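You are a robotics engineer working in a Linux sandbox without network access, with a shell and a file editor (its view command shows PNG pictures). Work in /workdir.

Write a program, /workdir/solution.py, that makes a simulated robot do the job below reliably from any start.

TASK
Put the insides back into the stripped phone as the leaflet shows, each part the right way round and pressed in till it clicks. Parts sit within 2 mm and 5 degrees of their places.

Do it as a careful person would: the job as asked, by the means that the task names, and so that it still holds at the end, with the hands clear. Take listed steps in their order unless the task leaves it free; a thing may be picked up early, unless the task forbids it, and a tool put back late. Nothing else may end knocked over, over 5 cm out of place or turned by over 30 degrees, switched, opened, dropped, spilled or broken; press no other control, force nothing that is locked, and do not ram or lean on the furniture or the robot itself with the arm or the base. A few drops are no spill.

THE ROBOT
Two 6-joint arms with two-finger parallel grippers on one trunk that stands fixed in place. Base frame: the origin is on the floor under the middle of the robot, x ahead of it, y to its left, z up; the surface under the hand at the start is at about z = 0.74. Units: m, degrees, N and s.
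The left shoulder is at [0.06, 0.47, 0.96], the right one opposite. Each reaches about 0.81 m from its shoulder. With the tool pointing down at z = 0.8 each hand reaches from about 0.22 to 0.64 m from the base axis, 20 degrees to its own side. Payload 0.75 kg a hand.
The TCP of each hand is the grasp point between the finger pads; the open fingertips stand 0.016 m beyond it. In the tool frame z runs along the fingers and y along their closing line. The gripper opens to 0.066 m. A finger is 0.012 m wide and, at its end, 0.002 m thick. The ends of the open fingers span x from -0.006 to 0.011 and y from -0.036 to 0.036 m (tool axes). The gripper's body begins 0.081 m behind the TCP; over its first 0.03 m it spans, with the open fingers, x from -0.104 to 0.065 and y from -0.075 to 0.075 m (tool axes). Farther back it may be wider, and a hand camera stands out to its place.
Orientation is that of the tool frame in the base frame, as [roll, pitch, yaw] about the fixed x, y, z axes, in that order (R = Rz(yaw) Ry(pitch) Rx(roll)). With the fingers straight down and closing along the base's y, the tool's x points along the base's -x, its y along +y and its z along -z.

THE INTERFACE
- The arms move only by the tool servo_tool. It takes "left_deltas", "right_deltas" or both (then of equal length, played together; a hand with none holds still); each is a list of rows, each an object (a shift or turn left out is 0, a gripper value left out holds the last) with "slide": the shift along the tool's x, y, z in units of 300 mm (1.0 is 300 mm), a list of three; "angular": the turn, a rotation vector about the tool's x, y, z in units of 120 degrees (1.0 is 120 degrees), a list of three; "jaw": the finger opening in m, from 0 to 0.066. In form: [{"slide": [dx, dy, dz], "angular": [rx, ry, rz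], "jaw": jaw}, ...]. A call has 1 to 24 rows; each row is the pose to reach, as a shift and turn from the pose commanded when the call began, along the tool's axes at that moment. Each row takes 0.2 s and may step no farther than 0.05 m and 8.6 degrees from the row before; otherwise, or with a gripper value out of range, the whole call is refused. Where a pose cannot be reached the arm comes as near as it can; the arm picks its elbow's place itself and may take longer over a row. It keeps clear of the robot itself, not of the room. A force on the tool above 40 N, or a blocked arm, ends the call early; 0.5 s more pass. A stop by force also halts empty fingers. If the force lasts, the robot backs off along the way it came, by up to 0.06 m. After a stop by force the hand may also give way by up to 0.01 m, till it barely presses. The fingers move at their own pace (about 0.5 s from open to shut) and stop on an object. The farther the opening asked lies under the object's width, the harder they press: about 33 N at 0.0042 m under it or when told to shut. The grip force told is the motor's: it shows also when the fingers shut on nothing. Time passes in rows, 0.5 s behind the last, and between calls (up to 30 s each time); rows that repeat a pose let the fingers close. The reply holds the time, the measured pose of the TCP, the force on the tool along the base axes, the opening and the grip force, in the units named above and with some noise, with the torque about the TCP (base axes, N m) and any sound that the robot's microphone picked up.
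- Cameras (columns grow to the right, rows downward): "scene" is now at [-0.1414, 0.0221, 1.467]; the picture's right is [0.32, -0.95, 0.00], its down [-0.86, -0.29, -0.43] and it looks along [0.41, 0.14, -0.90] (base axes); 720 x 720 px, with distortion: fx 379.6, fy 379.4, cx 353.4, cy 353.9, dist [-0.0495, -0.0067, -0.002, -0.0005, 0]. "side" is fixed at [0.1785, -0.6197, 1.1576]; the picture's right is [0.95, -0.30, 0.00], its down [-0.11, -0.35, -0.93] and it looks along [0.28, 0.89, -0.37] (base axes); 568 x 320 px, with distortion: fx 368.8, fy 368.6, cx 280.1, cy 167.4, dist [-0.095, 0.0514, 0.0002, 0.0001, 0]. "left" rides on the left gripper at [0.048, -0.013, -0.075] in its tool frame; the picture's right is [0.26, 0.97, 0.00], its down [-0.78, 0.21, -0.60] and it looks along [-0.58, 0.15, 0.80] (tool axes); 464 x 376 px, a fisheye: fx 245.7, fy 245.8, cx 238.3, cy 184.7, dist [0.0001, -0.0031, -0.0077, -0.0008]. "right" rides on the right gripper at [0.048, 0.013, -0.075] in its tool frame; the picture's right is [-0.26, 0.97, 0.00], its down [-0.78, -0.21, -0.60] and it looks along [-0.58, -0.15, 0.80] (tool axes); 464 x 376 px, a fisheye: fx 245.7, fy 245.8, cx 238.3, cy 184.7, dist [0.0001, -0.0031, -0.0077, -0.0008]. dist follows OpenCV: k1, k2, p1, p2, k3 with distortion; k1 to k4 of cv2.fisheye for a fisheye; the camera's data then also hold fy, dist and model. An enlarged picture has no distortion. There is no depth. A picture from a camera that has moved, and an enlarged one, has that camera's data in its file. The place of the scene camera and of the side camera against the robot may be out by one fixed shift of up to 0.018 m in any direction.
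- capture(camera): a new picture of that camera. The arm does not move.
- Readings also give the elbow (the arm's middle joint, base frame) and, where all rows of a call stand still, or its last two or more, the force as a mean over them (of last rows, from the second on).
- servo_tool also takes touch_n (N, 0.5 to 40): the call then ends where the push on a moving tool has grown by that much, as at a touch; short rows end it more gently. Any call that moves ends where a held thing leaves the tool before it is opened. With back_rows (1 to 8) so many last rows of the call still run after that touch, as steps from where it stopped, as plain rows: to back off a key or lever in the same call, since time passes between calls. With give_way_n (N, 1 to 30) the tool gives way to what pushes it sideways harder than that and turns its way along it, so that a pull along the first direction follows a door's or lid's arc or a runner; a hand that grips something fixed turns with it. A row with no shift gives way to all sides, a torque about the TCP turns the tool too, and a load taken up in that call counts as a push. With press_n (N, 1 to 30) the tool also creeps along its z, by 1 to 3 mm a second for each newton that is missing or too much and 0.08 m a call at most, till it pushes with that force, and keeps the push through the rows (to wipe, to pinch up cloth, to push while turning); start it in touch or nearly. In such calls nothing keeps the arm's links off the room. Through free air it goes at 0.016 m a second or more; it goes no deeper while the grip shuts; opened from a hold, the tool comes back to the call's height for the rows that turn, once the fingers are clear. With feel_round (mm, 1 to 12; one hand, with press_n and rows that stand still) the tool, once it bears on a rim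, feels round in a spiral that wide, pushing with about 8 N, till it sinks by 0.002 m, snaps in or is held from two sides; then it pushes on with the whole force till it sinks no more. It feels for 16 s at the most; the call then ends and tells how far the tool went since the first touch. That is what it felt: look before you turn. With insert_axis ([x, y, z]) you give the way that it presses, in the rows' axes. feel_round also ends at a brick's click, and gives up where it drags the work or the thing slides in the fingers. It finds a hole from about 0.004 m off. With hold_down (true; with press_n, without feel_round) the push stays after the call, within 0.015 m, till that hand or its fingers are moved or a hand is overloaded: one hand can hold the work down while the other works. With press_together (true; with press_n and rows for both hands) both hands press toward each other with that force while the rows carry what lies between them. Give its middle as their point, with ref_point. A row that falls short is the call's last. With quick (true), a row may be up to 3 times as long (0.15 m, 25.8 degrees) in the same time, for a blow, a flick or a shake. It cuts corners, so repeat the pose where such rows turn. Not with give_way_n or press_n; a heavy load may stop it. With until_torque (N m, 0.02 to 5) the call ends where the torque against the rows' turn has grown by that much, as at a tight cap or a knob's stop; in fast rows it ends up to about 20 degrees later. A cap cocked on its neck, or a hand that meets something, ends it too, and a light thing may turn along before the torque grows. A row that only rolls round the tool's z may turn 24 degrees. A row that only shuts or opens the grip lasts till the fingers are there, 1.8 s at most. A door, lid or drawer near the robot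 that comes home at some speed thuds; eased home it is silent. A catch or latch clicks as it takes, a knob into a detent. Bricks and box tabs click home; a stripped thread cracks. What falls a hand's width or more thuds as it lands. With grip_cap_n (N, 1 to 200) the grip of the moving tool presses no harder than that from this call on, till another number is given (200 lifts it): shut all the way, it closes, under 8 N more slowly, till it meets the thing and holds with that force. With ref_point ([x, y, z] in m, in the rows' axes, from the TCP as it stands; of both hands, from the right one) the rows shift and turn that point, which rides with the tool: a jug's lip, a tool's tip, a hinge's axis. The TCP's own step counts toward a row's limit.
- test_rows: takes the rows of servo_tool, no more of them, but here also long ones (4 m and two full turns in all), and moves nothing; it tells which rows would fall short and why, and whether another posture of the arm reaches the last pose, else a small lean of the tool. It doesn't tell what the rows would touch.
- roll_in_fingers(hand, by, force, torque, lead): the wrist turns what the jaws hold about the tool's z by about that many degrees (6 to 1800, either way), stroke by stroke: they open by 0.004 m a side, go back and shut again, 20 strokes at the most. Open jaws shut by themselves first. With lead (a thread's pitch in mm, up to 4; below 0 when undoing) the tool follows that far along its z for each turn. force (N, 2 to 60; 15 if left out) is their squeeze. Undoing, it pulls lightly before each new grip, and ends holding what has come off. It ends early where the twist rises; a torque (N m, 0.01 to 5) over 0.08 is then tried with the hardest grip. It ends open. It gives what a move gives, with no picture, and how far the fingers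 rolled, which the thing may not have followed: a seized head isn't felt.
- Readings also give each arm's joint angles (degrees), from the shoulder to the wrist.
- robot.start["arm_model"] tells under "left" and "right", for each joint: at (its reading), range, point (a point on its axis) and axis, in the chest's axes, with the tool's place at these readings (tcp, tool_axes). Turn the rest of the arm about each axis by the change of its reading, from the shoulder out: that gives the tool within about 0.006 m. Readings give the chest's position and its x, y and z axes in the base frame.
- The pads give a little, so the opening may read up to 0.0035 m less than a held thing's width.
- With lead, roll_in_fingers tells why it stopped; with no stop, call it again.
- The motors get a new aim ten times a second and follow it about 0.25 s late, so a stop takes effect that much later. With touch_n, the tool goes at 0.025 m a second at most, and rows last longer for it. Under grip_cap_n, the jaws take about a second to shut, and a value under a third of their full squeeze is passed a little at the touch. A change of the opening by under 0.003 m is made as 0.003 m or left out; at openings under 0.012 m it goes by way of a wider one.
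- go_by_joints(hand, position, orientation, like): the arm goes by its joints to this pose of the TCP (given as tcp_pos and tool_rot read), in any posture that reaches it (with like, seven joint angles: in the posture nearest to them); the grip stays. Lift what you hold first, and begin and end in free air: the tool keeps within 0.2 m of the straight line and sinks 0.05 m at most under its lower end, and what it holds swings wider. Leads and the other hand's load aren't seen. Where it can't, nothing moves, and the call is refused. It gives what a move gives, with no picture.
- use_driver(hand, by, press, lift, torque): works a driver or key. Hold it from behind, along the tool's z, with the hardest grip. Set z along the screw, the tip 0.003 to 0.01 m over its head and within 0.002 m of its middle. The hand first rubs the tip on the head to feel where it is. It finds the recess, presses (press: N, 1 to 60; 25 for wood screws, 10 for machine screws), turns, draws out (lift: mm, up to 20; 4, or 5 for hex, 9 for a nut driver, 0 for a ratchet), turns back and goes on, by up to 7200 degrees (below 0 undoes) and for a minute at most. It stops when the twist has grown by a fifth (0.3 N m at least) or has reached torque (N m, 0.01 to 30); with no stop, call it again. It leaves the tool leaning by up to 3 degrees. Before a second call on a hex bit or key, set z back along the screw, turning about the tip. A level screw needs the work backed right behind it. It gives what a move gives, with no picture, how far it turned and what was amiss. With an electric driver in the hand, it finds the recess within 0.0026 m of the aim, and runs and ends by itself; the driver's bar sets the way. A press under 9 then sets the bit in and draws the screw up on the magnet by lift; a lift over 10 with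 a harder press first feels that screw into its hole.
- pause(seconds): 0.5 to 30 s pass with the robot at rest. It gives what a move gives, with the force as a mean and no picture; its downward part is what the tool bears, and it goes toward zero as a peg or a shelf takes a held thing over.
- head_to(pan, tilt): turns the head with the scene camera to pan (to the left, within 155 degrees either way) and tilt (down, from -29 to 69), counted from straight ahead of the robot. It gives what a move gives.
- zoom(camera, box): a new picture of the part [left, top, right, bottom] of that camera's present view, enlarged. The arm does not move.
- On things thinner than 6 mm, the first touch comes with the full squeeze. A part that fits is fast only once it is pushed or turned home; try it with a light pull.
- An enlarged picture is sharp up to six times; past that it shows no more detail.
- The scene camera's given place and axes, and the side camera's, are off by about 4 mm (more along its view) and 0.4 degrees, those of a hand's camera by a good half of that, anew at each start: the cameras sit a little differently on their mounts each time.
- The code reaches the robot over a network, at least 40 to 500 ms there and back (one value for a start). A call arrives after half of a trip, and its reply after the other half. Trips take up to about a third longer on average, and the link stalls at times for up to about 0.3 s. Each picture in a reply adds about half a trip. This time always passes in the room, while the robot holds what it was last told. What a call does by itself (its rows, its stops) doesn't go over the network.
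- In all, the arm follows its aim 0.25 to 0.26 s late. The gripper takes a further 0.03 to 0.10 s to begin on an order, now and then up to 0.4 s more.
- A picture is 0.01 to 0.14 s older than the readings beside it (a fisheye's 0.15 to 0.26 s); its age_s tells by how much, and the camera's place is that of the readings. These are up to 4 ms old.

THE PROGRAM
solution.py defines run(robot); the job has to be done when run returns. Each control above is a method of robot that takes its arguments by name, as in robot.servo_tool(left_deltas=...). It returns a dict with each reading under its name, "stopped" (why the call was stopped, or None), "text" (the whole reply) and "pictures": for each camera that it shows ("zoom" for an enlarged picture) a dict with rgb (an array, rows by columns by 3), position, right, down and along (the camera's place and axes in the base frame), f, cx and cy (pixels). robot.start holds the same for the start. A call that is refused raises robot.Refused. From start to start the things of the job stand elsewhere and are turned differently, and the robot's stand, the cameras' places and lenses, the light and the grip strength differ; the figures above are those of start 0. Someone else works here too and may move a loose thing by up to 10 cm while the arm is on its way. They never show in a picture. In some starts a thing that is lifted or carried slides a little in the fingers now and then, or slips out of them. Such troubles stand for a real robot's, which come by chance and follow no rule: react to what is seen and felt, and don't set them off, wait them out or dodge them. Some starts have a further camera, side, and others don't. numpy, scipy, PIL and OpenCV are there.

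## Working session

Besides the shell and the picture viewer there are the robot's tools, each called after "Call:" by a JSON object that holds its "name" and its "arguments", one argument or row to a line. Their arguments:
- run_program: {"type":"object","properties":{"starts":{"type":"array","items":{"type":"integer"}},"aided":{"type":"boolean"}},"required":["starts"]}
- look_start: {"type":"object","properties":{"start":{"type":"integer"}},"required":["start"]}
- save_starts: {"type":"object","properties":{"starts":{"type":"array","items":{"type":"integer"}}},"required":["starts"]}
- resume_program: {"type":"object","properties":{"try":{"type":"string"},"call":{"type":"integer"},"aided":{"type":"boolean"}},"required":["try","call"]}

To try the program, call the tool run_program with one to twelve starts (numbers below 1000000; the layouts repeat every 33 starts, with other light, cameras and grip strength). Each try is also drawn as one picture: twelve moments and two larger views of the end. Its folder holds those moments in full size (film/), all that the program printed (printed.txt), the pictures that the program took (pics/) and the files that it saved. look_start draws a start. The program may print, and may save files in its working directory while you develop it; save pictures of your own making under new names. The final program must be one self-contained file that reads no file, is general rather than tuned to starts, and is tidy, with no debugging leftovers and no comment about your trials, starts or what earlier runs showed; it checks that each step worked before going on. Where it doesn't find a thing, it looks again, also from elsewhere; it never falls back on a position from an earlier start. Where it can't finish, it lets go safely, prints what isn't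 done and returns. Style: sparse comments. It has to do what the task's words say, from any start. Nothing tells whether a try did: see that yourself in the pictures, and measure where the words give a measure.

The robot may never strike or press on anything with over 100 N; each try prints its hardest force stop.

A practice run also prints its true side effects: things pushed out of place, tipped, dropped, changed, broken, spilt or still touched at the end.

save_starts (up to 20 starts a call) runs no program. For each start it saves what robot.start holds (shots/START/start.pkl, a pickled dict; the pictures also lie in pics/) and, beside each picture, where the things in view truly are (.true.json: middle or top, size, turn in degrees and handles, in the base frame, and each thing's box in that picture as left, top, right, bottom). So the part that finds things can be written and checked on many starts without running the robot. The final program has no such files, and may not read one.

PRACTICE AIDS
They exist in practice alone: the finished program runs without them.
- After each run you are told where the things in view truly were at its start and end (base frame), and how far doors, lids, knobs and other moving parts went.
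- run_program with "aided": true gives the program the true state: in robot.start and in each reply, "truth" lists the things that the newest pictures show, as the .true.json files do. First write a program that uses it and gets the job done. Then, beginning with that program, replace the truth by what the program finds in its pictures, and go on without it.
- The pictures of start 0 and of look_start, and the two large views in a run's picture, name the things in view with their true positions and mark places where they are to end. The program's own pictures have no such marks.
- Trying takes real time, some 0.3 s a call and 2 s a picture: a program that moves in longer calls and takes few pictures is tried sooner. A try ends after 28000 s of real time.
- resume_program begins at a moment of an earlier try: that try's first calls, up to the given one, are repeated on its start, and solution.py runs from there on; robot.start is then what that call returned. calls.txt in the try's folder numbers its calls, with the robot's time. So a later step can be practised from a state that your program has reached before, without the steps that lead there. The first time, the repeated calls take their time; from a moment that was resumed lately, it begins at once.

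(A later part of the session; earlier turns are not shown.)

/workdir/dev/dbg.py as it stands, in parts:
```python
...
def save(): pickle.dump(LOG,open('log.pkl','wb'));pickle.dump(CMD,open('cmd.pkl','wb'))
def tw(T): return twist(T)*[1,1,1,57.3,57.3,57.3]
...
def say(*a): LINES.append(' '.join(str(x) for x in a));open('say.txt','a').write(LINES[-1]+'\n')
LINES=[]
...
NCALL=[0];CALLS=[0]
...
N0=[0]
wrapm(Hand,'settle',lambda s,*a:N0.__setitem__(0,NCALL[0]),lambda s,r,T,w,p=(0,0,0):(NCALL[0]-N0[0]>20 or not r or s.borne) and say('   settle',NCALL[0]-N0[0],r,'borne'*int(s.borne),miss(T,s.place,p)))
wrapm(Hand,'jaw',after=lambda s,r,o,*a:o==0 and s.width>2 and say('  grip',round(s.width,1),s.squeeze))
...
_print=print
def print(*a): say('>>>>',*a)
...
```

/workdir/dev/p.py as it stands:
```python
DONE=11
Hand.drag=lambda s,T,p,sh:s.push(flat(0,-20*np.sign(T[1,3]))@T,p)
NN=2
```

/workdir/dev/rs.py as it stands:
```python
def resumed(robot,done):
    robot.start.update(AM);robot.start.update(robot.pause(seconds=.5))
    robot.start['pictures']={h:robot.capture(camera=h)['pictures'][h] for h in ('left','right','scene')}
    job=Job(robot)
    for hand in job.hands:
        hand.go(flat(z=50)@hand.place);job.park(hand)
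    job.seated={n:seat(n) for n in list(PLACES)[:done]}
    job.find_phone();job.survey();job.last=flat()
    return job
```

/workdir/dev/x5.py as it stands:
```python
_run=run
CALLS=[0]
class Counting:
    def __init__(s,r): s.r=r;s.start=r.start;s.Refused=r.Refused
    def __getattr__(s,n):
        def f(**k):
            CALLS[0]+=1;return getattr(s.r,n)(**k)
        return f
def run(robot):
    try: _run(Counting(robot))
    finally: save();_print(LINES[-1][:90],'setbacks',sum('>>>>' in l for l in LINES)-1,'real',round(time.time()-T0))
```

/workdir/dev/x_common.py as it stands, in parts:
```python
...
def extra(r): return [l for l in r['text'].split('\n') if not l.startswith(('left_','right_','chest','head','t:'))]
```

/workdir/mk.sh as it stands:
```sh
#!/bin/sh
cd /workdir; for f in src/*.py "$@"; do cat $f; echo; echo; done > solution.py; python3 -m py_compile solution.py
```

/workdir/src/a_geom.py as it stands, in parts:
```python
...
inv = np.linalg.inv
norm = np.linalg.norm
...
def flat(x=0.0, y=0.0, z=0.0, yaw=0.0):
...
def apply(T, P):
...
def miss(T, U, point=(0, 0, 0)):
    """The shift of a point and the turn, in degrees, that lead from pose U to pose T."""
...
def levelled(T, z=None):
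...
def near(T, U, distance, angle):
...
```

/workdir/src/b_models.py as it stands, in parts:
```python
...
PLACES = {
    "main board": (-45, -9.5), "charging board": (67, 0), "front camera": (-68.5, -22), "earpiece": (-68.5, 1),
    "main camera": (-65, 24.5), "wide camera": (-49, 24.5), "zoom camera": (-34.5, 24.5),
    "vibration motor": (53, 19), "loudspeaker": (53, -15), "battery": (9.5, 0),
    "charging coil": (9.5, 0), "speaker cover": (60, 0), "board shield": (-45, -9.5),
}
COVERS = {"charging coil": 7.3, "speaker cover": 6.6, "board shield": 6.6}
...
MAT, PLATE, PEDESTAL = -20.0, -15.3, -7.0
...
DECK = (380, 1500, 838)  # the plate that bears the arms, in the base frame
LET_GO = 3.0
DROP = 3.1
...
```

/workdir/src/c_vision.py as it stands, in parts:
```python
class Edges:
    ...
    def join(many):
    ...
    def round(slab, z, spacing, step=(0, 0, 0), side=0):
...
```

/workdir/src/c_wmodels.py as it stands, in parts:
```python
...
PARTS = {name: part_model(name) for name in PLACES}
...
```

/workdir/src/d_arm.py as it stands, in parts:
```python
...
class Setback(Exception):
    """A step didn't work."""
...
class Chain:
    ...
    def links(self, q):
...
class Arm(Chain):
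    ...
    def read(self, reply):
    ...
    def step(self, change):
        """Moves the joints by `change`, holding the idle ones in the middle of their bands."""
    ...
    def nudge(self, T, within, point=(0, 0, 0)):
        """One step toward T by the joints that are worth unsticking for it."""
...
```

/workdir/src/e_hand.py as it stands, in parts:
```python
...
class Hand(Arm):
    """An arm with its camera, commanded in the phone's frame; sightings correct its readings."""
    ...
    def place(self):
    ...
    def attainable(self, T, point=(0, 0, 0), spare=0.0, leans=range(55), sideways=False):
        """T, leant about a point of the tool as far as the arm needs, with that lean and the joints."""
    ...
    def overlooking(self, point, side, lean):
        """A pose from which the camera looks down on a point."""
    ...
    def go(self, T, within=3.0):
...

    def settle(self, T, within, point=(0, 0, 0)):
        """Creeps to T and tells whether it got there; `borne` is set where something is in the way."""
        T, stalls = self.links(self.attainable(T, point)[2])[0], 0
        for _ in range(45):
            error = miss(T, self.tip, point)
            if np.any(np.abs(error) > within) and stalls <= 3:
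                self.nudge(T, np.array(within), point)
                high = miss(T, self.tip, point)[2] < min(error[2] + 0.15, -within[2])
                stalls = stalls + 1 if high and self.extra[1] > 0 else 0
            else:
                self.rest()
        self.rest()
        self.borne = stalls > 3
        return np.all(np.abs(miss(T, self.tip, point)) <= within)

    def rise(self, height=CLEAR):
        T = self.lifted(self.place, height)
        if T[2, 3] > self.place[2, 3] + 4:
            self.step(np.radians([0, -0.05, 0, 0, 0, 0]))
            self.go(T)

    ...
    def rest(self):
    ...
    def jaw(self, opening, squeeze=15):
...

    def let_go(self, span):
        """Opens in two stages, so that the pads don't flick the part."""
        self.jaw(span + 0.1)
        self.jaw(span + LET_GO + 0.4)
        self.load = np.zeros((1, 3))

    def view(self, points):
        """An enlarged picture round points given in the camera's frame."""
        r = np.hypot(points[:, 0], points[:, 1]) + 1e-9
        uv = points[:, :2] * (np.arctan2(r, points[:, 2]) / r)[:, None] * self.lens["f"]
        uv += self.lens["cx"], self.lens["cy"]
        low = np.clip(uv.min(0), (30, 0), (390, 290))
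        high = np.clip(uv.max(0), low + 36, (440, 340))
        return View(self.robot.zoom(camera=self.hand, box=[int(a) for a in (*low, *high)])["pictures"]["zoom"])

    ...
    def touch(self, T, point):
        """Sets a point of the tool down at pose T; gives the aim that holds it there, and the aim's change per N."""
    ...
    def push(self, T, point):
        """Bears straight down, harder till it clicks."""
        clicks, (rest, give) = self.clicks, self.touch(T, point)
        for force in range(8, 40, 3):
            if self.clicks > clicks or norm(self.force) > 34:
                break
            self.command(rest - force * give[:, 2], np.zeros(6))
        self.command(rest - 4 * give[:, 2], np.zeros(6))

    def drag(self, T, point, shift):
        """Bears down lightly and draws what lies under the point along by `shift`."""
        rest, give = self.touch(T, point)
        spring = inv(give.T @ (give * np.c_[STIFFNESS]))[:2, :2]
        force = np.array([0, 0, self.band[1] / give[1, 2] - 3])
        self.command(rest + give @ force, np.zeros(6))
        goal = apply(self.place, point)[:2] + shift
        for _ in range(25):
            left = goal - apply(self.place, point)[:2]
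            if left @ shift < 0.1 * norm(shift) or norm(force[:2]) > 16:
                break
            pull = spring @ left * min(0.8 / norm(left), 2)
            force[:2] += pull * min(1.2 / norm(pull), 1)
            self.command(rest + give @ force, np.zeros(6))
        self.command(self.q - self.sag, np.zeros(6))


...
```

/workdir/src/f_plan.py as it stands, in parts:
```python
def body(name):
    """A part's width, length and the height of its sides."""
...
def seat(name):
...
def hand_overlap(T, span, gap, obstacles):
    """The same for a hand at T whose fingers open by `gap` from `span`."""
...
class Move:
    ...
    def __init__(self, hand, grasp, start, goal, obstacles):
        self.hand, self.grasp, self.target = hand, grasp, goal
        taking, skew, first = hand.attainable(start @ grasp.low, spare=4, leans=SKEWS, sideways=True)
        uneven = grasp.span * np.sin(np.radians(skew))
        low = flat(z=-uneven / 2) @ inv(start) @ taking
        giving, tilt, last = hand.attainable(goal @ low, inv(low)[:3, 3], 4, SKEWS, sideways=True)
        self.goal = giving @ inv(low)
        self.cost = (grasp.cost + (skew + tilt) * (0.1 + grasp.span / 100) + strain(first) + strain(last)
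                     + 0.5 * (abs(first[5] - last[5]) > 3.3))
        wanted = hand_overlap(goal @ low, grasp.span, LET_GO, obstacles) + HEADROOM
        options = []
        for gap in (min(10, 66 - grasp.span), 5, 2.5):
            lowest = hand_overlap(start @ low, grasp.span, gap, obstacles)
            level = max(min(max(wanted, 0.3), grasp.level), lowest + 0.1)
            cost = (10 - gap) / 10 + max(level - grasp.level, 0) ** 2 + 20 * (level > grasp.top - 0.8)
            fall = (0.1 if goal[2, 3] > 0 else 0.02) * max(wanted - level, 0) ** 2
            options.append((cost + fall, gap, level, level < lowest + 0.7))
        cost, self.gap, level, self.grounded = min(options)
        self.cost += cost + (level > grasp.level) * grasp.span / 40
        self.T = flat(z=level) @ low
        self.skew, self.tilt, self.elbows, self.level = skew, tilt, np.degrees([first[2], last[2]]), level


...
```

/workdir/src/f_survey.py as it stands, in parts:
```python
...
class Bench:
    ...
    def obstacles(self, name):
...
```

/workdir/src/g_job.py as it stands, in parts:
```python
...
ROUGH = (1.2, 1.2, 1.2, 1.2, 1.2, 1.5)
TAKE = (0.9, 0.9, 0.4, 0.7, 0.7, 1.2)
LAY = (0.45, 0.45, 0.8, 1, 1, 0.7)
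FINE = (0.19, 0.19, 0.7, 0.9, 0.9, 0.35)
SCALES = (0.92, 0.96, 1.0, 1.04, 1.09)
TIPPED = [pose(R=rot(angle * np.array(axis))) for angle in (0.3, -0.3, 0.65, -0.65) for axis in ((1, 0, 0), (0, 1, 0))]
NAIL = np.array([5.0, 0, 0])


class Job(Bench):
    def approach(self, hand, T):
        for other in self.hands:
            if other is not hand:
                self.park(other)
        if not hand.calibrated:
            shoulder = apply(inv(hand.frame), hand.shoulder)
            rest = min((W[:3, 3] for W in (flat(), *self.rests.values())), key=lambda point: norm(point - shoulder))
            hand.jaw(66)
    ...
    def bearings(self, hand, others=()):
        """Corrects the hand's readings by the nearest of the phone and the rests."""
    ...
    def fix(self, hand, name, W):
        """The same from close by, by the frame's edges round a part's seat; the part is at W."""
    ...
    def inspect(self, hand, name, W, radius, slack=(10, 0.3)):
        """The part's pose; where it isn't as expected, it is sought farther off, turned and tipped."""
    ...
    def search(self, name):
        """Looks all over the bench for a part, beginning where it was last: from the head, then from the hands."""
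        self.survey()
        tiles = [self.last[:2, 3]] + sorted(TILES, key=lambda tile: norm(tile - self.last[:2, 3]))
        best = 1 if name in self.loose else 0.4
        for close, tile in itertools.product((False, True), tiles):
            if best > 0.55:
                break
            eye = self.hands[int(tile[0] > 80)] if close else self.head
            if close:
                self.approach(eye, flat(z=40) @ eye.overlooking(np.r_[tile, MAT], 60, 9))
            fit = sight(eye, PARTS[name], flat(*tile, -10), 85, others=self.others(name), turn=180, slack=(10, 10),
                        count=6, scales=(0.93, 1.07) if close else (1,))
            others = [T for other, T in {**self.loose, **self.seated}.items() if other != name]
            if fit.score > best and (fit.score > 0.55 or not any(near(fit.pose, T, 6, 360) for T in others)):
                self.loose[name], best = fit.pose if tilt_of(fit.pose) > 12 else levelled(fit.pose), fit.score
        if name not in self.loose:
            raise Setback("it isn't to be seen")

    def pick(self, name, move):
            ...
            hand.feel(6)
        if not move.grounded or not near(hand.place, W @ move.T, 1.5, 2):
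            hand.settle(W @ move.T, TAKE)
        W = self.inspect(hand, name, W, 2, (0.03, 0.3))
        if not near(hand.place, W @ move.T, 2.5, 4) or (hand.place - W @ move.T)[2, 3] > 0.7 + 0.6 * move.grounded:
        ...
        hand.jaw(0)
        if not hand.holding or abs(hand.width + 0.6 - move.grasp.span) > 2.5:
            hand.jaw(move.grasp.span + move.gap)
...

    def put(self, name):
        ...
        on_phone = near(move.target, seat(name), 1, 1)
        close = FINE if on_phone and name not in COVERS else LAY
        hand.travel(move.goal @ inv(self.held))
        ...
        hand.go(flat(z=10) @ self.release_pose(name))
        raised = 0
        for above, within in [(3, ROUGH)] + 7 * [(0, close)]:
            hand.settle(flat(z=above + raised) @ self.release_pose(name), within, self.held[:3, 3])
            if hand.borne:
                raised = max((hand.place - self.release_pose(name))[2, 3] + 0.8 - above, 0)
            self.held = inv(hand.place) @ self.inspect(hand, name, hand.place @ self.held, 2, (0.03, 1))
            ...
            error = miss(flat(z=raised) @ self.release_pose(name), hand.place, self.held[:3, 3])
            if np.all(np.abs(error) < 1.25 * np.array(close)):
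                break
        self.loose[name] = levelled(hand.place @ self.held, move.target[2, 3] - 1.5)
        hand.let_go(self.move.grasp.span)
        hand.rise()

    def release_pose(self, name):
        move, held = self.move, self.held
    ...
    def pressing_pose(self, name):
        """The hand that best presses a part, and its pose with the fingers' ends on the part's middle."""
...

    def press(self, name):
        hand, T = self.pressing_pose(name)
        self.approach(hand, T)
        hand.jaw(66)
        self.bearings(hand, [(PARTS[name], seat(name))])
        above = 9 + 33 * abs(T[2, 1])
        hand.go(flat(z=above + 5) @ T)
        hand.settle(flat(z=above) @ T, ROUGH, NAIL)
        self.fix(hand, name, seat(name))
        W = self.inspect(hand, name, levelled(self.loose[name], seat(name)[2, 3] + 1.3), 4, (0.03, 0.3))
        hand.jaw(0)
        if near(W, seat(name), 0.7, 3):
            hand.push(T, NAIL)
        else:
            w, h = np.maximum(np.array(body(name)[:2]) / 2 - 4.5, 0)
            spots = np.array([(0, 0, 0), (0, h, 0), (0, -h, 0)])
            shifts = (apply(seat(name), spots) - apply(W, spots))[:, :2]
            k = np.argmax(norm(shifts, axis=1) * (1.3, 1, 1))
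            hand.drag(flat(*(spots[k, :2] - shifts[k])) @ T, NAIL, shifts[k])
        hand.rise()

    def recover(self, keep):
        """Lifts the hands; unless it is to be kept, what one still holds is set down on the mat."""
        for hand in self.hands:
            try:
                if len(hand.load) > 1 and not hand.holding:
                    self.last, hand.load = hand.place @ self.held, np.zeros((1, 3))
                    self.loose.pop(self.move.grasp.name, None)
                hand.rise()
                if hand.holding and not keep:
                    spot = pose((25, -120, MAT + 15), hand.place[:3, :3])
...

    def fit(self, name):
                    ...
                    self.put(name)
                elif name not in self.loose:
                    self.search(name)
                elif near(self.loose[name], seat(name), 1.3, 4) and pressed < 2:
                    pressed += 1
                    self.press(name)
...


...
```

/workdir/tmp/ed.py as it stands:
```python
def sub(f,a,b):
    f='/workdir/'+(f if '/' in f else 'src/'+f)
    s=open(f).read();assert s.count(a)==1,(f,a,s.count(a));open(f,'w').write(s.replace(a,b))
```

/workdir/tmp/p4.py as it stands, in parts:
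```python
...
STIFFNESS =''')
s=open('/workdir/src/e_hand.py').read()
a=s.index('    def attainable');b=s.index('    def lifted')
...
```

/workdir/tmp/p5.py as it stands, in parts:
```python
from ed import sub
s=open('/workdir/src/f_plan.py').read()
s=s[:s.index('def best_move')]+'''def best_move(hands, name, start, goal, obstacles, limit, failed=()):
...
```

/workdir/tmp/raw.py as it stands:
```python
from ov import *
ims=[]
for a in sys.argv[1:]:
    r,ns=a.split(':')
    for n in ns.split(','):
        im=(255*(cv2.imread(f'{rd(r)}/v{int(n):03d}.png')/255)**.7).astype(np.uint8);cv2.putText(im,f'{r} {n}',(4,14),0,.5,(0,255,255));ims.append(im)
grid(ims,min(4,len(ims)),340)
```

Call:
{"name": "resume_program", "arguments": {
  "try": "036_start58",
  "call": 1867
}}

```text
start 58: the program ran to its end; ended at 1693 s after 137 calls; force stops 0; side effects: none; picture: runs/050_start58/film.png
truly, at the start (base frame, m): main board middle [0.54, 0.229, 0.753], turned -89.0 degrees; charging board middle [0.512, -0.113, 0.753], turned -94.0 degrees; earpiece middle [0.539, 0.315, 0.754], turned -89.0 degrees; front camera middle [0.54, 0.279, 0.754], turned -89.0 degrees; main camera middle [0.46, 0.219, 0.755], turned -89.0 degrees; wide camera middle [0.459, 0.309, 0.755], turned -89.0 degrees; zoom camera middle [0.46, 0.264, 0.755], turned 1.0 degrees; loudspeaker middle [0.432, -0.11, 0.753], turned -94.0 degrees; vibration motor middle [0.428, -0.155, 0.753], turned -4.0 degrees; phone battery middle [0.506, -0.187, 0.753], turned -94.0 degrees; board shield middle [0.62, 0.23, 0.752], turned -89.0 degrees; speaker cover middle [0.425, -0.199, 0.752], turned -94.0 degrees; charging coil middle [0.619, 0.3, 0.752], turned -89.0 degrees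; long parts rest middle [0.54, 0.265, 0.745], turned -89.0 degrees; stripped phone frame middle [0.532, 0.061, 0.762], turned -94.0 degrees; short parts rest middle [0.473, -0.158, 0.745], turned -94.0 degrees
truly, at the end (base frame, m): main board middle [0.525, 0.106, 0.763], turned -95.0 degrees; charging board middle [0.526, -0.006, 0.763], turned -94.0 degrees; earpiece middle [0.538, 0.129, 0.764], turned -93.0 degrees; front camera middle [0.515, 0.131, 0.764], turned -93.0 degrees; main camera middle [0.561, 0.124, 0.765], turned -94.0 degrees; wide camera middle [0.56, 0.108, 0.765], turned -94.0 degrees; zoom camera middle [0.558, 0.093, 0.765], turned -93.0 degrees; loudspeaker middle [0.512, 0.009, 0.763], turned -93.0 degrees; vibration motor middle [0.546, 0.006, 0.763], turned -94.0 degrees; phone battery middle [0.531, 0.051, 0.764], turned -94.0 degrees; board shield middle [0.62, 0.23, 0.752], turned -89.0 degrees; speaker cover middle [0.526, 0.001, 0.766], turned -84.0 degrees; charging coil middle [0.531, 0.051, 0.767], turned -94.0 degrees; stripped phone frame middle [0.531, 0.061, 0.762], turned -94.0 degrees; short parts rest middle [0.473, -0.158, 0.745], turned -94.0 degrees; leaflet middle [0.77, 0.0, 0.869], turned -93.0 degrees
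[-0.9  -0.06 10.57] click
```

```bash
cd /workdir && grep -A100 -m1 'speake r4' runs/050_start58/say.txt | sed 's/  */ /g' | cut -c1-100; grep -c . runs/049_start58/calls.txt; sed -n 1863,1868p runs/049_start58/calls.txt;  sed -n 1863,1868p runs/044_start58/calls.txt
```

```text
 v18 l speake r4 s0.84 [-0.9 -0.06 0. -0.05 0.08 10.57]
 F [ 3.4 -2.8 8.9] at [ 0.17 -0.15 0.1 ]
 F [ 3.6 -4.5 13. ] at [ 0.38 0.02 -0.3 ]
 F [ 5.2 -5.2 14.5] at [ 0.36 -0.03 -0.5 ]
 F [ 0.3 0.4 14.1] at [ 0.06 -0.75 -0.17]
 F [ 3.7 -3.3 17.8] at [-0.04 -0.9 -0.39]
 !! call 0 t 1687.8 ['heard: snap'] 0.0
 F [ 2.3 -1.7 22.1] at [ 0.15 -0.85 -0.9 ]
 F [-1.5 2.2 9.2] at [ 0.14 -1.05 -0.61]
1965
1863 1568.3 s zoom
1864 1569.4 s servo_tool
1865 1571.5 s servo_tool
1866 1572.6 s pause
1867 1572.7 s capture
1868 1572.8 s capture
1863 1568.3 s zoom
1864 1569.4 s servo_tool
1865 1571.5 s servo_tool
1866 1572.6 s pause
1867 1572.7 s capture
1868 1572.8 s capture
```

```bash
cd /workdir
cat > dev/e23.py <<'EOF'
def run(robot):
    try:
        job=resumed(robot,DONE);name=list(PLACES)[DONE];job.loose[name]=flat(z=1.3)@seat(name)
        hand,T=job.pressing_pose(name);job.approach(hand,T);hand.jaw(66);job.bearings(hand);rng=np.random.default_rng(1)
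        G=seat(name);out=[]
        for k in range(NN):
            above = 9 + 33 * abs(T[2, 1])
            hand.go(flat(z=above + 5) @ T);hand.jaw(66)
            hand.settle(flat(z=above) @ T, ROUGH, NAIL)
            job.fix(hand, name, job.loose[name])
            W=job.inspect(hand, name, levelled(job.loose[name], seat(name)[2, 3] + 1.3), 4, (0.03, 0.3))
            out.append('%.1f,%.1f,%.1f'%tuple(tw(inv(G)@W)[[0,1,5]]))
            if near(W,G,1.1,3):
                G=seat(name)@flat(*rng.uniform(-2,2,2),0,rng.uniform(-9,9));out.append('|new %.1f,%.1f,%.1f'%tuple(tw(inv(G)@W)[[0,1,5]]))
            hand.jaw(0)
            w, h = np.maximum(np.array(body(name)[:2]) / 2 - 4.5, 0)
            spots = np.array([(0, h, 0), (0, -h, 0)])
            shifts = (apply(G, spots) - apply(W, spots))[:, :2]
            k = np.argmax(norm(shifts, axis=1))
            hand.drag(flat(*(apply(W,spots[k])-seat(name)[:3,3])[:2]) @ T, NAIL, shifts[k]);out.append('z'+LINES[-3].split()[-1][:-1])
            if hand.clicks: out.append('click');break
    finally: save();_print(' '.join(out))
EOF
printf 'DONE=11\nNN=24\n' > dev/p.py; ./mk.sh dev/dbg.py dev/am.py dev/rs.py dev/e23.py dev/p.py
```

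```text
(no output)
```

Call:
{"name": "resume_program", "arguments": {
  "try": "036_start58",
  "call": 1867
}}

```text
start 58: the program ran to its end; ended at 2362 s after 910 calls; force stops 0; side effects: ph cover is still touched; picture: runs/051_start58/film.png
truly, at the start (base frame, m): main board middle [0.54, 0.229, 0.753], turned -89.0 degrees; charging board middle [0.512, -0.113, 0.753], turned -94.0 degrees; earpiece middle [0.539, 0.315, 0.754], turned -89.0 degrees; front camera middle [0.54, 0.279, 0.754], turned -89.0 degrees; main camera middle [0.46, 0.219, 0.755], turned -89.0 degrees; wide camera middle [0.459, 0.309, 0.755], turned -89.0 degrees; zoom camera middle [0.46, 0.264, 0.755], turned 1.0 degrees; loudspeaker middle [0.432, -0.11, 0.753], turned -94.0 degrees; vibration motor middle [0.428, -0.155, 0.753], turned -4.0 degrees; phone battery middle [0.506, -0.187, 0.753], turned -94.0 degrees; board shield middle [0.62, 0.23, 0.752], turned -89.0 degrees; speaker cover middle [0.425, -0.199, 0.752], turned -94.0 degrees; charging coil middle [0.619, 0.3, 0.752], turned -89.0 degrees; long parts rest middle [0.54, 0.265, 0.745], turned -89.0 degrees; stripped phone frame middle [0.532, 0.061, 0.762], turned -94.0 degrees; short parts rest middle [0.473, -0.158, 0.745], turned -94.0 degrees
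truly, at the end (base frame, m): main board middle [0.527, 0.106, 0.763], turned -94.0 degrees; charging board middle [0.528, -0.006, 0.763], turned -94.0 degrees; earpiece middle [0.539, 0.129, 0.764], turned -93.0 degrees; front camera middle [0.516, 0.13, 0.764], turned -93.0 degrees; main camera middle [0.562, 0.124, 0.765], turned -94.0 degrees; wide camera middle [0.561, 0.108, 0.765], turned -93.0 degrees; zoom camera middle [0.56, 0.093, 0.765], turned -93.0 degrees; loudspeaker middle [0.514, 0.009, 0.763], turned -93.0 degrees; vibration motor middle [0.548, 0.006, 0.763], turned -94.0 degrees; phone battery middle [0.532, 0.051, 0.764], turned -94.0 degrees; board shield middle [0.62, 0.23, 0.752], turned -89.0 degrees; speaker cover middle [0.528, 0.001, 0.767], turned -97.0 degrees; charging coil middle [0.532, 0.051, 0.767], turned -94.0 degrees; stripped phone frame middle [0.533, 0.061, 0.762], turned -94.0 degrees; short parts rest middle [0.473, -0.158, 0.745], turned -94.0 degrees; leaflet middle [0.77, 0.0, 0.869], turned -93.0 degrees
-0.9,-0.0,10.6 z-0.95 -0.5,-0.4,0.9 |new -0.3,-2.3,7.3 z-0.35 -0.3,-2.3,6.3 z-0.11 -0.3,-2.3,7.2 z-0.45 -0.3,-2.3,6.5 z-0.19 -0.3,-2.2,4.5 z-0.56 -0.3,-2.3,7.8 z-1.17 -0.3,-2.3,4.8 z-0.12 -0.3,-2.2,4.8 z-0.52 -0.3,-2.3,7.2 z-0.38 -0.3,-2.3,6.7 z-0.34 -0.3,-2.3,4.8 z-0.96 -0.3,-2.3,4.7 z-0.09 -0.3,-2.3,1.7 z-0.83 -0.3,-2.3,5.5 z-1.01 -0.3,-2.2,3.8 z-0.61 -0.3,-2.3,5.7 z-0.84 -0.3,-2.3,4.6 z-0.69 -0.3,-2.3,5.7 z-0.31 -0.3,-2.3,4.9 z-0.78 -0.3,-2.2,5.2 z-0.46 -0.3,-2.3,4.8 z-0.66 -0.3,-2.3,5.6 z-0.28 -0.3,-2.3,0.6 z-0.92
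```

```bash
cd /workdir
sed -n 146,204p runs/036_start40/say.txt | grep -v ' h [a-eg-z]' | sed 's/  */ /g' | cut -c1-100; cd tmp; python3 raw.py 036_start40:90,92,99,100
```

```text
 v97 h front r105 s0.23 [-50.26 3.6 0. 0.01 -0.02 179.82]
 v98 h front r70 s0.18 [-45.84 -50.4 -0. 0.05 0.05 179.9 ]
 v99 h front r85 s0.25 [ 11.45 2.93 -1.26 -6.19 -4.11 -88.66]
 v100 h front r85 s0.24 [-38.59 22.39 -1.69 -4.95 11.75 95.69]
 v101 h front r85 s0.17 [ 33.5 51.41 -7.01 1.38 0.92 -17.74]
 v102 h front r85 s0.10 [-15.14 -55.21 1.83 15.67 11.02 -90.51]
 v103 h front r85 s0.21 [-39.29 46.52 8.05 3.14 -13.89 97.58]
 v104 h front r85 s0.32 [-13.08 66.65 2.27 -2.41 -0.05 10.29]
 v105 h front r85 s0.32 [ -4.87 84.62 -0.06 -9.12 2.39 -175.78]
 v106 h front r85 s0.39 [-81.32 15.79 0.09 -2.19 1.82 -0.02]
 v107 h front r85 s0.23 [ 46.33 -26.98 3.37 0.18 1. -172.13]
 v108 h front r85 s0.19 [ -4.64 68.05 7.45 6.01 2.24 170.51]
 v109 h front r85 s0.24 [59.16 46.32 -2.44 4.53 13.26 8.24]
 v110 h front r85 s0.16 [-62.57 87.67 -14.25 -2.93 -2.58 91.61]
 v111 h front r85 s0.30 [ 9.2 67.89 -11.49 0.16 2. 12.26]
 v112 h front r85 s0.18 [ -80.1 -0.62 -7.76 -15.64 -13.73 -100.13]
 v113 h front r85 s0.19 [-71.16 28.48 -1.42 -13.92 14.96 79.23]
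 v114 h front r85 s0.09 [ 6.31 -30.29 -0.32 -5.23 1.25 -109.7 ]
 v115 l front r85 s0.26 [-76.86 -61.32 26.78 8.96 10.71 6.98]
 v116 l front r85 s0.28 [-41.69 6. -15.13 -5.38 -5.43 -89.86]
 v117 l front r85 s0.15 [ 38.47 55.3 -16.05 7.68 -22.01 -16. ]
 v118 l front r85 s0.12 [-76.55 -70.75 12.54 -24.97 -20.46 -88.9 ]
 v119 l front r85 s0.30 [ -1.6 54.15 20.03 0.43 -15.55 7.97]
 v120 l front r85 s0.25 [-19.55 43.37 37.41 -32.17 16.25 153.95]
 v121 l front r85 s0.22 [ 28.29 66.44 -18.41 -2.67 -10.48 -29.95]
 calib 0.88 [-45.2 13.29 90.89]
 v128 r short r66 s0.94 [ 7.01 9.24 -10.58 -1.41 1.58 1.02]
 v129 r phone r20 s0.87 [ 4.46 9.92 3.53 0.36 0.17 -0.3 ]
 v130 r phone r13 s0.86 [ 0.2 2.01 1.63 -0.82 0.04 0.52]
 v131 r front r85 s0.21 [ -7.31 -75.82 26.82 -6.5 -14.28 172.46]
 v132 l front r85 s0.31 [ 47.28 31.58 -11.31 -10.78 -24.81 -113.84]
 v133 r front r85 s0.18 [ -3.73 72.26 -32.11 22.34 -7.36 -7.59]
 v134 l front r85 s0.30 [ 67.61 47.88 -3.65 5.97 14.09 -101.21]
>>>> front camera: out of reach
```

View /workdir/tmp/m.png

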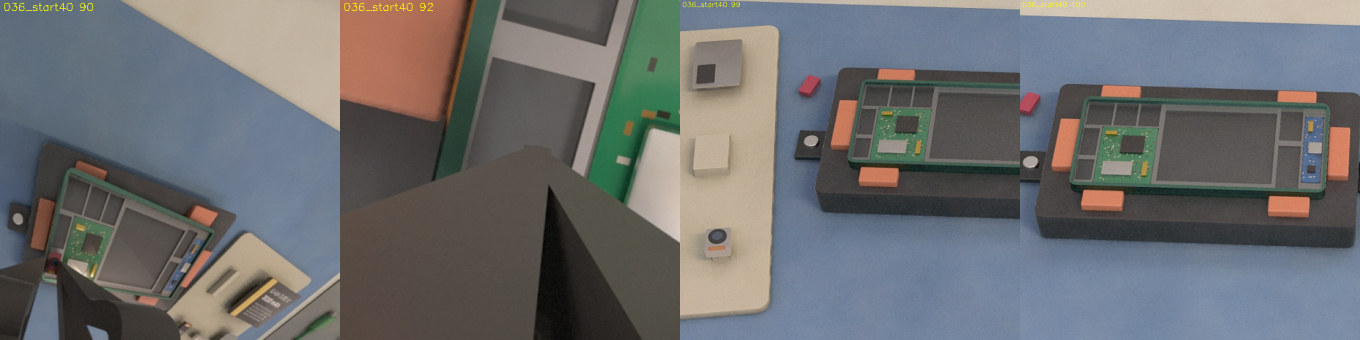

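```bash
cd /workdir && python3 - <<'EOF'
import sys;sys.path.insert(0,'tmp')
from ed import sub
s=open('src/e_hand.py').read()
a=s.index('    def let_go(self');b=s.index('    def view(self')
s=s[:a]+'''    def let_go(self, opening):
        self.jaw(opening)
        self.load = np.zeros((1, 3))

'''+s[b:]
a=s.index('    def settle(self');b=s.index('    def rise(self')
s=s[:a]+'''    def settle(self, T, within, point=(0, 0, 0)):
        """Creeps to T and leaves the joints slack there; tells whether something in the way bears the hand."""
        T, stalls, slack = self.links(self.attainable(T, point)[2])[0], 0, False
        for left in range(48, 0, -1):
            error = miss(T, self.tip, point)
            if np.any(np.abs(error) > np.multiply(within, 1 + 0.2 * slack)) and stalls <= 3 and left > 2:
                self.nudge(T, np.array(within), point)
                high = miss(T, self.tip, point)[2] < min(error[2] + 0.15, -within[2])
                stalls, slack = stalls + 1 if high and self.extra[1] > 0 else 0, False
            elif not slack:
                self.step(np.zeros(6))
                slack = True
            else:
                self.rest()
        return stalls > 3

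'''+s[b:]
open('src/e_hand.py','w').write(s)

s=open('src/g_job.py').read()
a=s.index('    def press(self');b=s.index('    def recover')
s=s[:a]+'''    def press(self, name):
        """Pushes a part home; since it would click in askew too, it is first drawn straight if need be."""
        hand, T = self.pressing_pose(name)
        self.approach(hand, T)
        hand.jaw(66)
        self.bearings(hand, [(PARTS[name], self.loose[name])])
        clicks, pushed, above = hand.clicks, False, 9 + 33 * abs(T[2, 1])
        for _ in range(8):
            hand.go(flat(z=above + 5) @ T)
            hand.jaw(66)
            hand.settle(flat(z=above) @ T, ROUGH, NAIL)
            W = levelled(self.loose[name], seat(name)[2, 3] + PROUD * (hand.clicks == clicks))
            self.fix(hand, name, W)
            W = self.inspect(hand, name, W, 4, (0.03, 0.3))
            if hand.clicks > clicks:
                return
            if not near(W, seat(name), *ASTRAY):
                raise Setback("it lies beside its seat")
            hand.jaw(0)
            skew = 3.3 if name in COVERS else min(3.3, np.degrees(1.7 / max(body(name))))
            pushed = near(W, seat(name), 1, skew) and not pushed
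            if pushed:
                hand.push(T, NAIL)
            else:
                spot, shift = straightening(name, W)
                hand.drag(flat(*spot) @ T, NAIL, shift)
            hand.rise(hand.place[2, 3] + 6)
        raise Setback("it doesn't click")

'''+s[b:]
s=s.replace('''class Job(Bench):''','''def straightening(name, W):
    """Where to put a fingertip on a part at W, counted from its seat, and how far to draw it."""
    end = np.array([0, body(name)[1] / 2 - 3.5, 0])
    spots, off = np.array([end, -end, 0 * end]), inv(seat(name)) @ W
    pinned = norm(off[:2, 3]) < 1
    shifts = (spots - apply(off, spots) + pinned * off[:3, 3])[:, :2]
    k = np.argmax(norm(shifts, axis=1) * (np.random.uniform(0.9, 1.1), 1, 0 if name in COVERS else 1.4))
    return apply(off, spots[k])[:2], shifts[k]


class Job(Bench):''')
s=s.replace('NAIL = np','ASTRAY = (6, 30)\nNAIL = np').replace('FINE = (0.19, 0.19, 0.7, 0.9, 0.9, 0.35)','FINE = (0.3, 0.3, 0.7, 0.9, 0.9, 0.4)').replace('LAY = (0.45, 0.45, 0.8, 1, 1, 0.7)','LAY = (1, 1, 0.8, 1, 1, 1.5)')
s=s.replace("close = FINE if on_phone and name not in COVERS else LAY","close = FINE if on_phone else LAY")
s=s.replace('''            hand.settle(flat(z=above + raised) @ self.release_pose(name), within, self.held[:3, 3])
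            if hand.borne:
''','''            if hand.settle(flat(z=above + raised) @ self.release_pose(name), within, self.held[:3, 3]):
''')
s=s.replace('''1.25 * np.array(close)''','1.3 * np.array(close)')
s=s.replace('''        hand.let_go(self.move.grasp.span)
        hand.rise()

    def release''','''        span, obstacles = move.grasp.span, self.obstacles(name)
        hand.let_go(span + next((gap for gap in (10, 6) if hand_overlap(hand.place, span, gap + 1, obstacles) < -0.6), LET_GO))
        hand.rise()

    def release''')
s=s.replace("hand.let_go(self.move.grasp.span)","hand.let_go(hand.width + 6)")
s=s.replace("near(self.loose[name], seat(name), 1.3, 4) and pressed < 2","near(self.loose[name], seat(name), *ASTRAY) and pressed < 2")
s=s.replace("abs(hand.width + 0.6 - move.grasp.span) > 2.5","not -3 < hand.width - move.grasp.span < 0.7")
s=s.replace('''            if close:
                self.approach(eye, flat(z=40) @ eye.overlooking(np.r_[tile, MAT], 60, 9))
''','''            try:
                if close:
                    self.approach(eye, flat(z=40) @ eye.overlooking(np.r_[tile, MAT], 60, 9))
            except Setback:
                continue
''')
s=s.replace('''                elif name not in self.loose:
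                    self.search(name)
''','''                elif name not in self.loose:
                    if not self.search(name) and not self.search(name):
                        break
''').replace('''        if name not in self.loose:
            raise Setback("it isn't to be seen")
''','''        return name in self.loose
''')
open('src/g_job.py','w').write(s)
sub('src/b_models.py','LET_GO = 3.0','LET_GO = 3.3\nPROUD = 1.2')
sub('src/f_plan.py',"lowest = hand_overlap(start @ low, grasp.span, gap, obstacles)","lowest = hand_overlap(start @ low, grasp.span - 2.4, gap + 2.4, obstacles)")
sub('dev/dbg.py',"(NCALL[0]-N0[0]>20 or not r or s.borne) and say('   settle',NCALL[0]-N0[0],r,'borne'*int(s.borne)","(NCALL[0]-N0[0]>25 or r) and say('   settle',NCALL[0]-N0[0],'borne'*int(r)")
EOF
sed -n '/def fit/,$p' src/g_job.py
```

```text
    def fit(self, name):
        """Works on a part till its click is heard."""
        clicks, failed, pressed, troubles = sum(hand.clicks for hand in self.hands), [], 0, 0
        self.last = self.loose.get(name, flat())
        for _ in range(30):
            try:
                if any(hand.holding for hand in self.hands):
                    self.put(name)
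                elif name not in self.loose:
                    if not self.search(name) and not self.search(name):
                        break
                elif near(self.loose[name], seat(name), *ASTRAY) and pressed < 2:
                    pressed += 1
                    self.press(name)
                else:
                    move, pressed, troubles = self.route(name, failed), 0, 0
                    failed.append((move.hand, move.grasp.yaw))
                    self.pick(name, move)
                    failed.pop()
            except Setback as trouble:
                print(f"{name}: {trouble}")
                troubles += 1
                self.recover(keep=troubles < 3)
            if sum(hand.clicks for hand in self.hands) > clicks:
                self.seated[name] = seat(name)
                self.loose.pop(name, None)
                return True
        return False


def run(robot):
    job = Job(robot)
    try:
        for hand in job.hands:
            job.park(hand)
        job.find_phone()
        job.survey()
        for name in PLACES:
            if not job.fit(name):
                break
    except Setback as trouble:
        print(trouble)
    job.recover(keep=False)
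    for hand in job.hands:
        with suppress(Setback):
            job.park(hand)
    missing = [name for name in PLACES if name not in job.seated]
    print(f"Not fitted: {', '.join(missing)}." if missing else "All parts have clicked in.")
```

```bash
cd /workdir && python3 - <<'EOF'
import sys;sys.path.insert(0,'tmp')
from ed import sub
sub('src/e_hand.py','''T, stalls, slack = self.links(self.attainable(T, point)[2])[0], 0, False
        for left in range(48, 0, -1):
            error = miss(T, self.tip, point)
            if np.any(np.abs(error) > np.multiply(within, 1 + 0.2 * slack)) and stalls <= 3 and left > 2:''','''T, stalls, slack, clicks = self.links(self.attainable(T, point)[2])[0], 0, False, self.clicks
        for left in range(48, 0, -1):
            error = miss(T, self.tip, point)
            there = np.all(np.abs(error) < np.multiply(within, 1 + 0.2 * slack))
            if not there and stalls <= 3 and left > 2 and self.clicks == clicks:''')
sub('src/e_hand.py','''        rest, give = self.touch(T, point)
''','''        clicks, (rest, give) = self.clicks, self.touch(T, point)
''')
sub('src/e_hand.py','''or norm(force[:2]) > 16:''','''or norm(force[:2]) > 16 or self.clicks > clicks:''')
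sub('src/g_job.py','''        raised = 0
''','''        raised, clicks = 0, hand.clicks
''')
sub('src/g_job.py','''1.3 * np.array(close)):''','''1.3 * np.array(close)) or hand.clicks > clicks:''')
sub('src/g_job.py','def straightening(name, W):','def straightening(name, W, side):')
sub('src/g_job.py','end = np.array([0, body(name)[1] / 2 - 3.5, 0])','end = side * np.array([0, body(name)[1] / 2 - 3.5, 0])')
sub('src/g_job.py','(np.random.uniform(0.9, 1.1), 1, 0 if name in COVERS else 1.4)','(1.15, 1, 0 if name in COVERS else 1.5)')
sub('src/g_job.py','''        for _ in range(8):
            hand.go(flat(z=above + 5)''','''        for attempt in range(8):
            hand.go(flat(z=above + 5)''')
sub('src/g_job.py','straightening(name, W)\n','straightening(name, W, (-1) ** attempt)\n')
sub('src/g_job.py','''                self.seated[name] = seat(name)
                self.loose.pop(name, None)
''','''                self.seated[name] = levelled(self.loose.pop(name, seat(name)), seat(name)[2, 3])
''')
sub('src/g_job.py','''if name not in job.seated]''','''if name not in job.seated or not near(job.seated[name], seat(name), 2, 5)]''')
EOF
(python3 tmp/rel.py 036; python3 tmp/rel.py 028) | grep -v == | python3 -c "
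import sys,numpy as np,collections
D=collections.defaultdict(list)
for l in sys.stdin: D[' '.join(l.split()[2:4]).replace(' l','').replace(' r','')].append([float(x) for x in l.split('->')[1].split()[:3]])
for k,v in D.items(): v=np.array(v);print(k,len(v),np.median(v,0).round(2),(1.48*np.median(abs(v-np.median(v,0)),0)).round(2))
v=np.concatenate(list(D.values()));print(np.histogram(np.hypot(v[:,0],v[:,1]),np.arange(0,3.1,.2))[0])"
```

```text
main board 14 [ 0.1 -0.1 -0.1] [0.22 0.15 0.3 ]
charging board 14 [-0.1 -0.1 -0.3] [0.15 0.15 0.59]
front camera 13 [ 0.   0.  -0.1] [0.15 0.3  0.44]
earpiece 12 [-0.1   0.05  0.  ] [0.15 0.37 1.04]
main camera 14 [ 0.   -0.05 -0.05] [0.3  0.37 0.59]
wide camera 13 [ 0.  -0.1  0.1] [0.15 0.3  0.74]
zoom camera 12 [ 0.1 -0.1  0. ] [0.15 0.07 0.22]
vibration motor 12 [ 0.  -0.1  0.1] [0.22 0.07 0.44]
loudspeaker 9 [0. 0. 0.] [0.15 0.15 0.15]
battery 8 [ 0.25 -0.1  -0.1 ] [0.07 0.15 0.15]
charging coil 9 [-0.2 -0.1 -0.1] [0.3  0.15 0.59]
speaker cover 8 [-0.5   0.   -0.05] [0.37 0.15 0.59]
board shield 6 [ 0.05 -0.15  0.1 ] [0.15 0.07 0.15]
[39 65 33  0  3  0  0  0  1  1  0  0  1  0  0]
```

```bash
cd /workdir && sed -i 's/"speaker cover": (60, 0)/"speaker cover": (59.7, 0)/' src/b_models.py && ./mk.sh dev/dbg.py dev/x5.py && rm -rf bak/src052 && cp -r src bak/src052
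```

```text
(no output)
```

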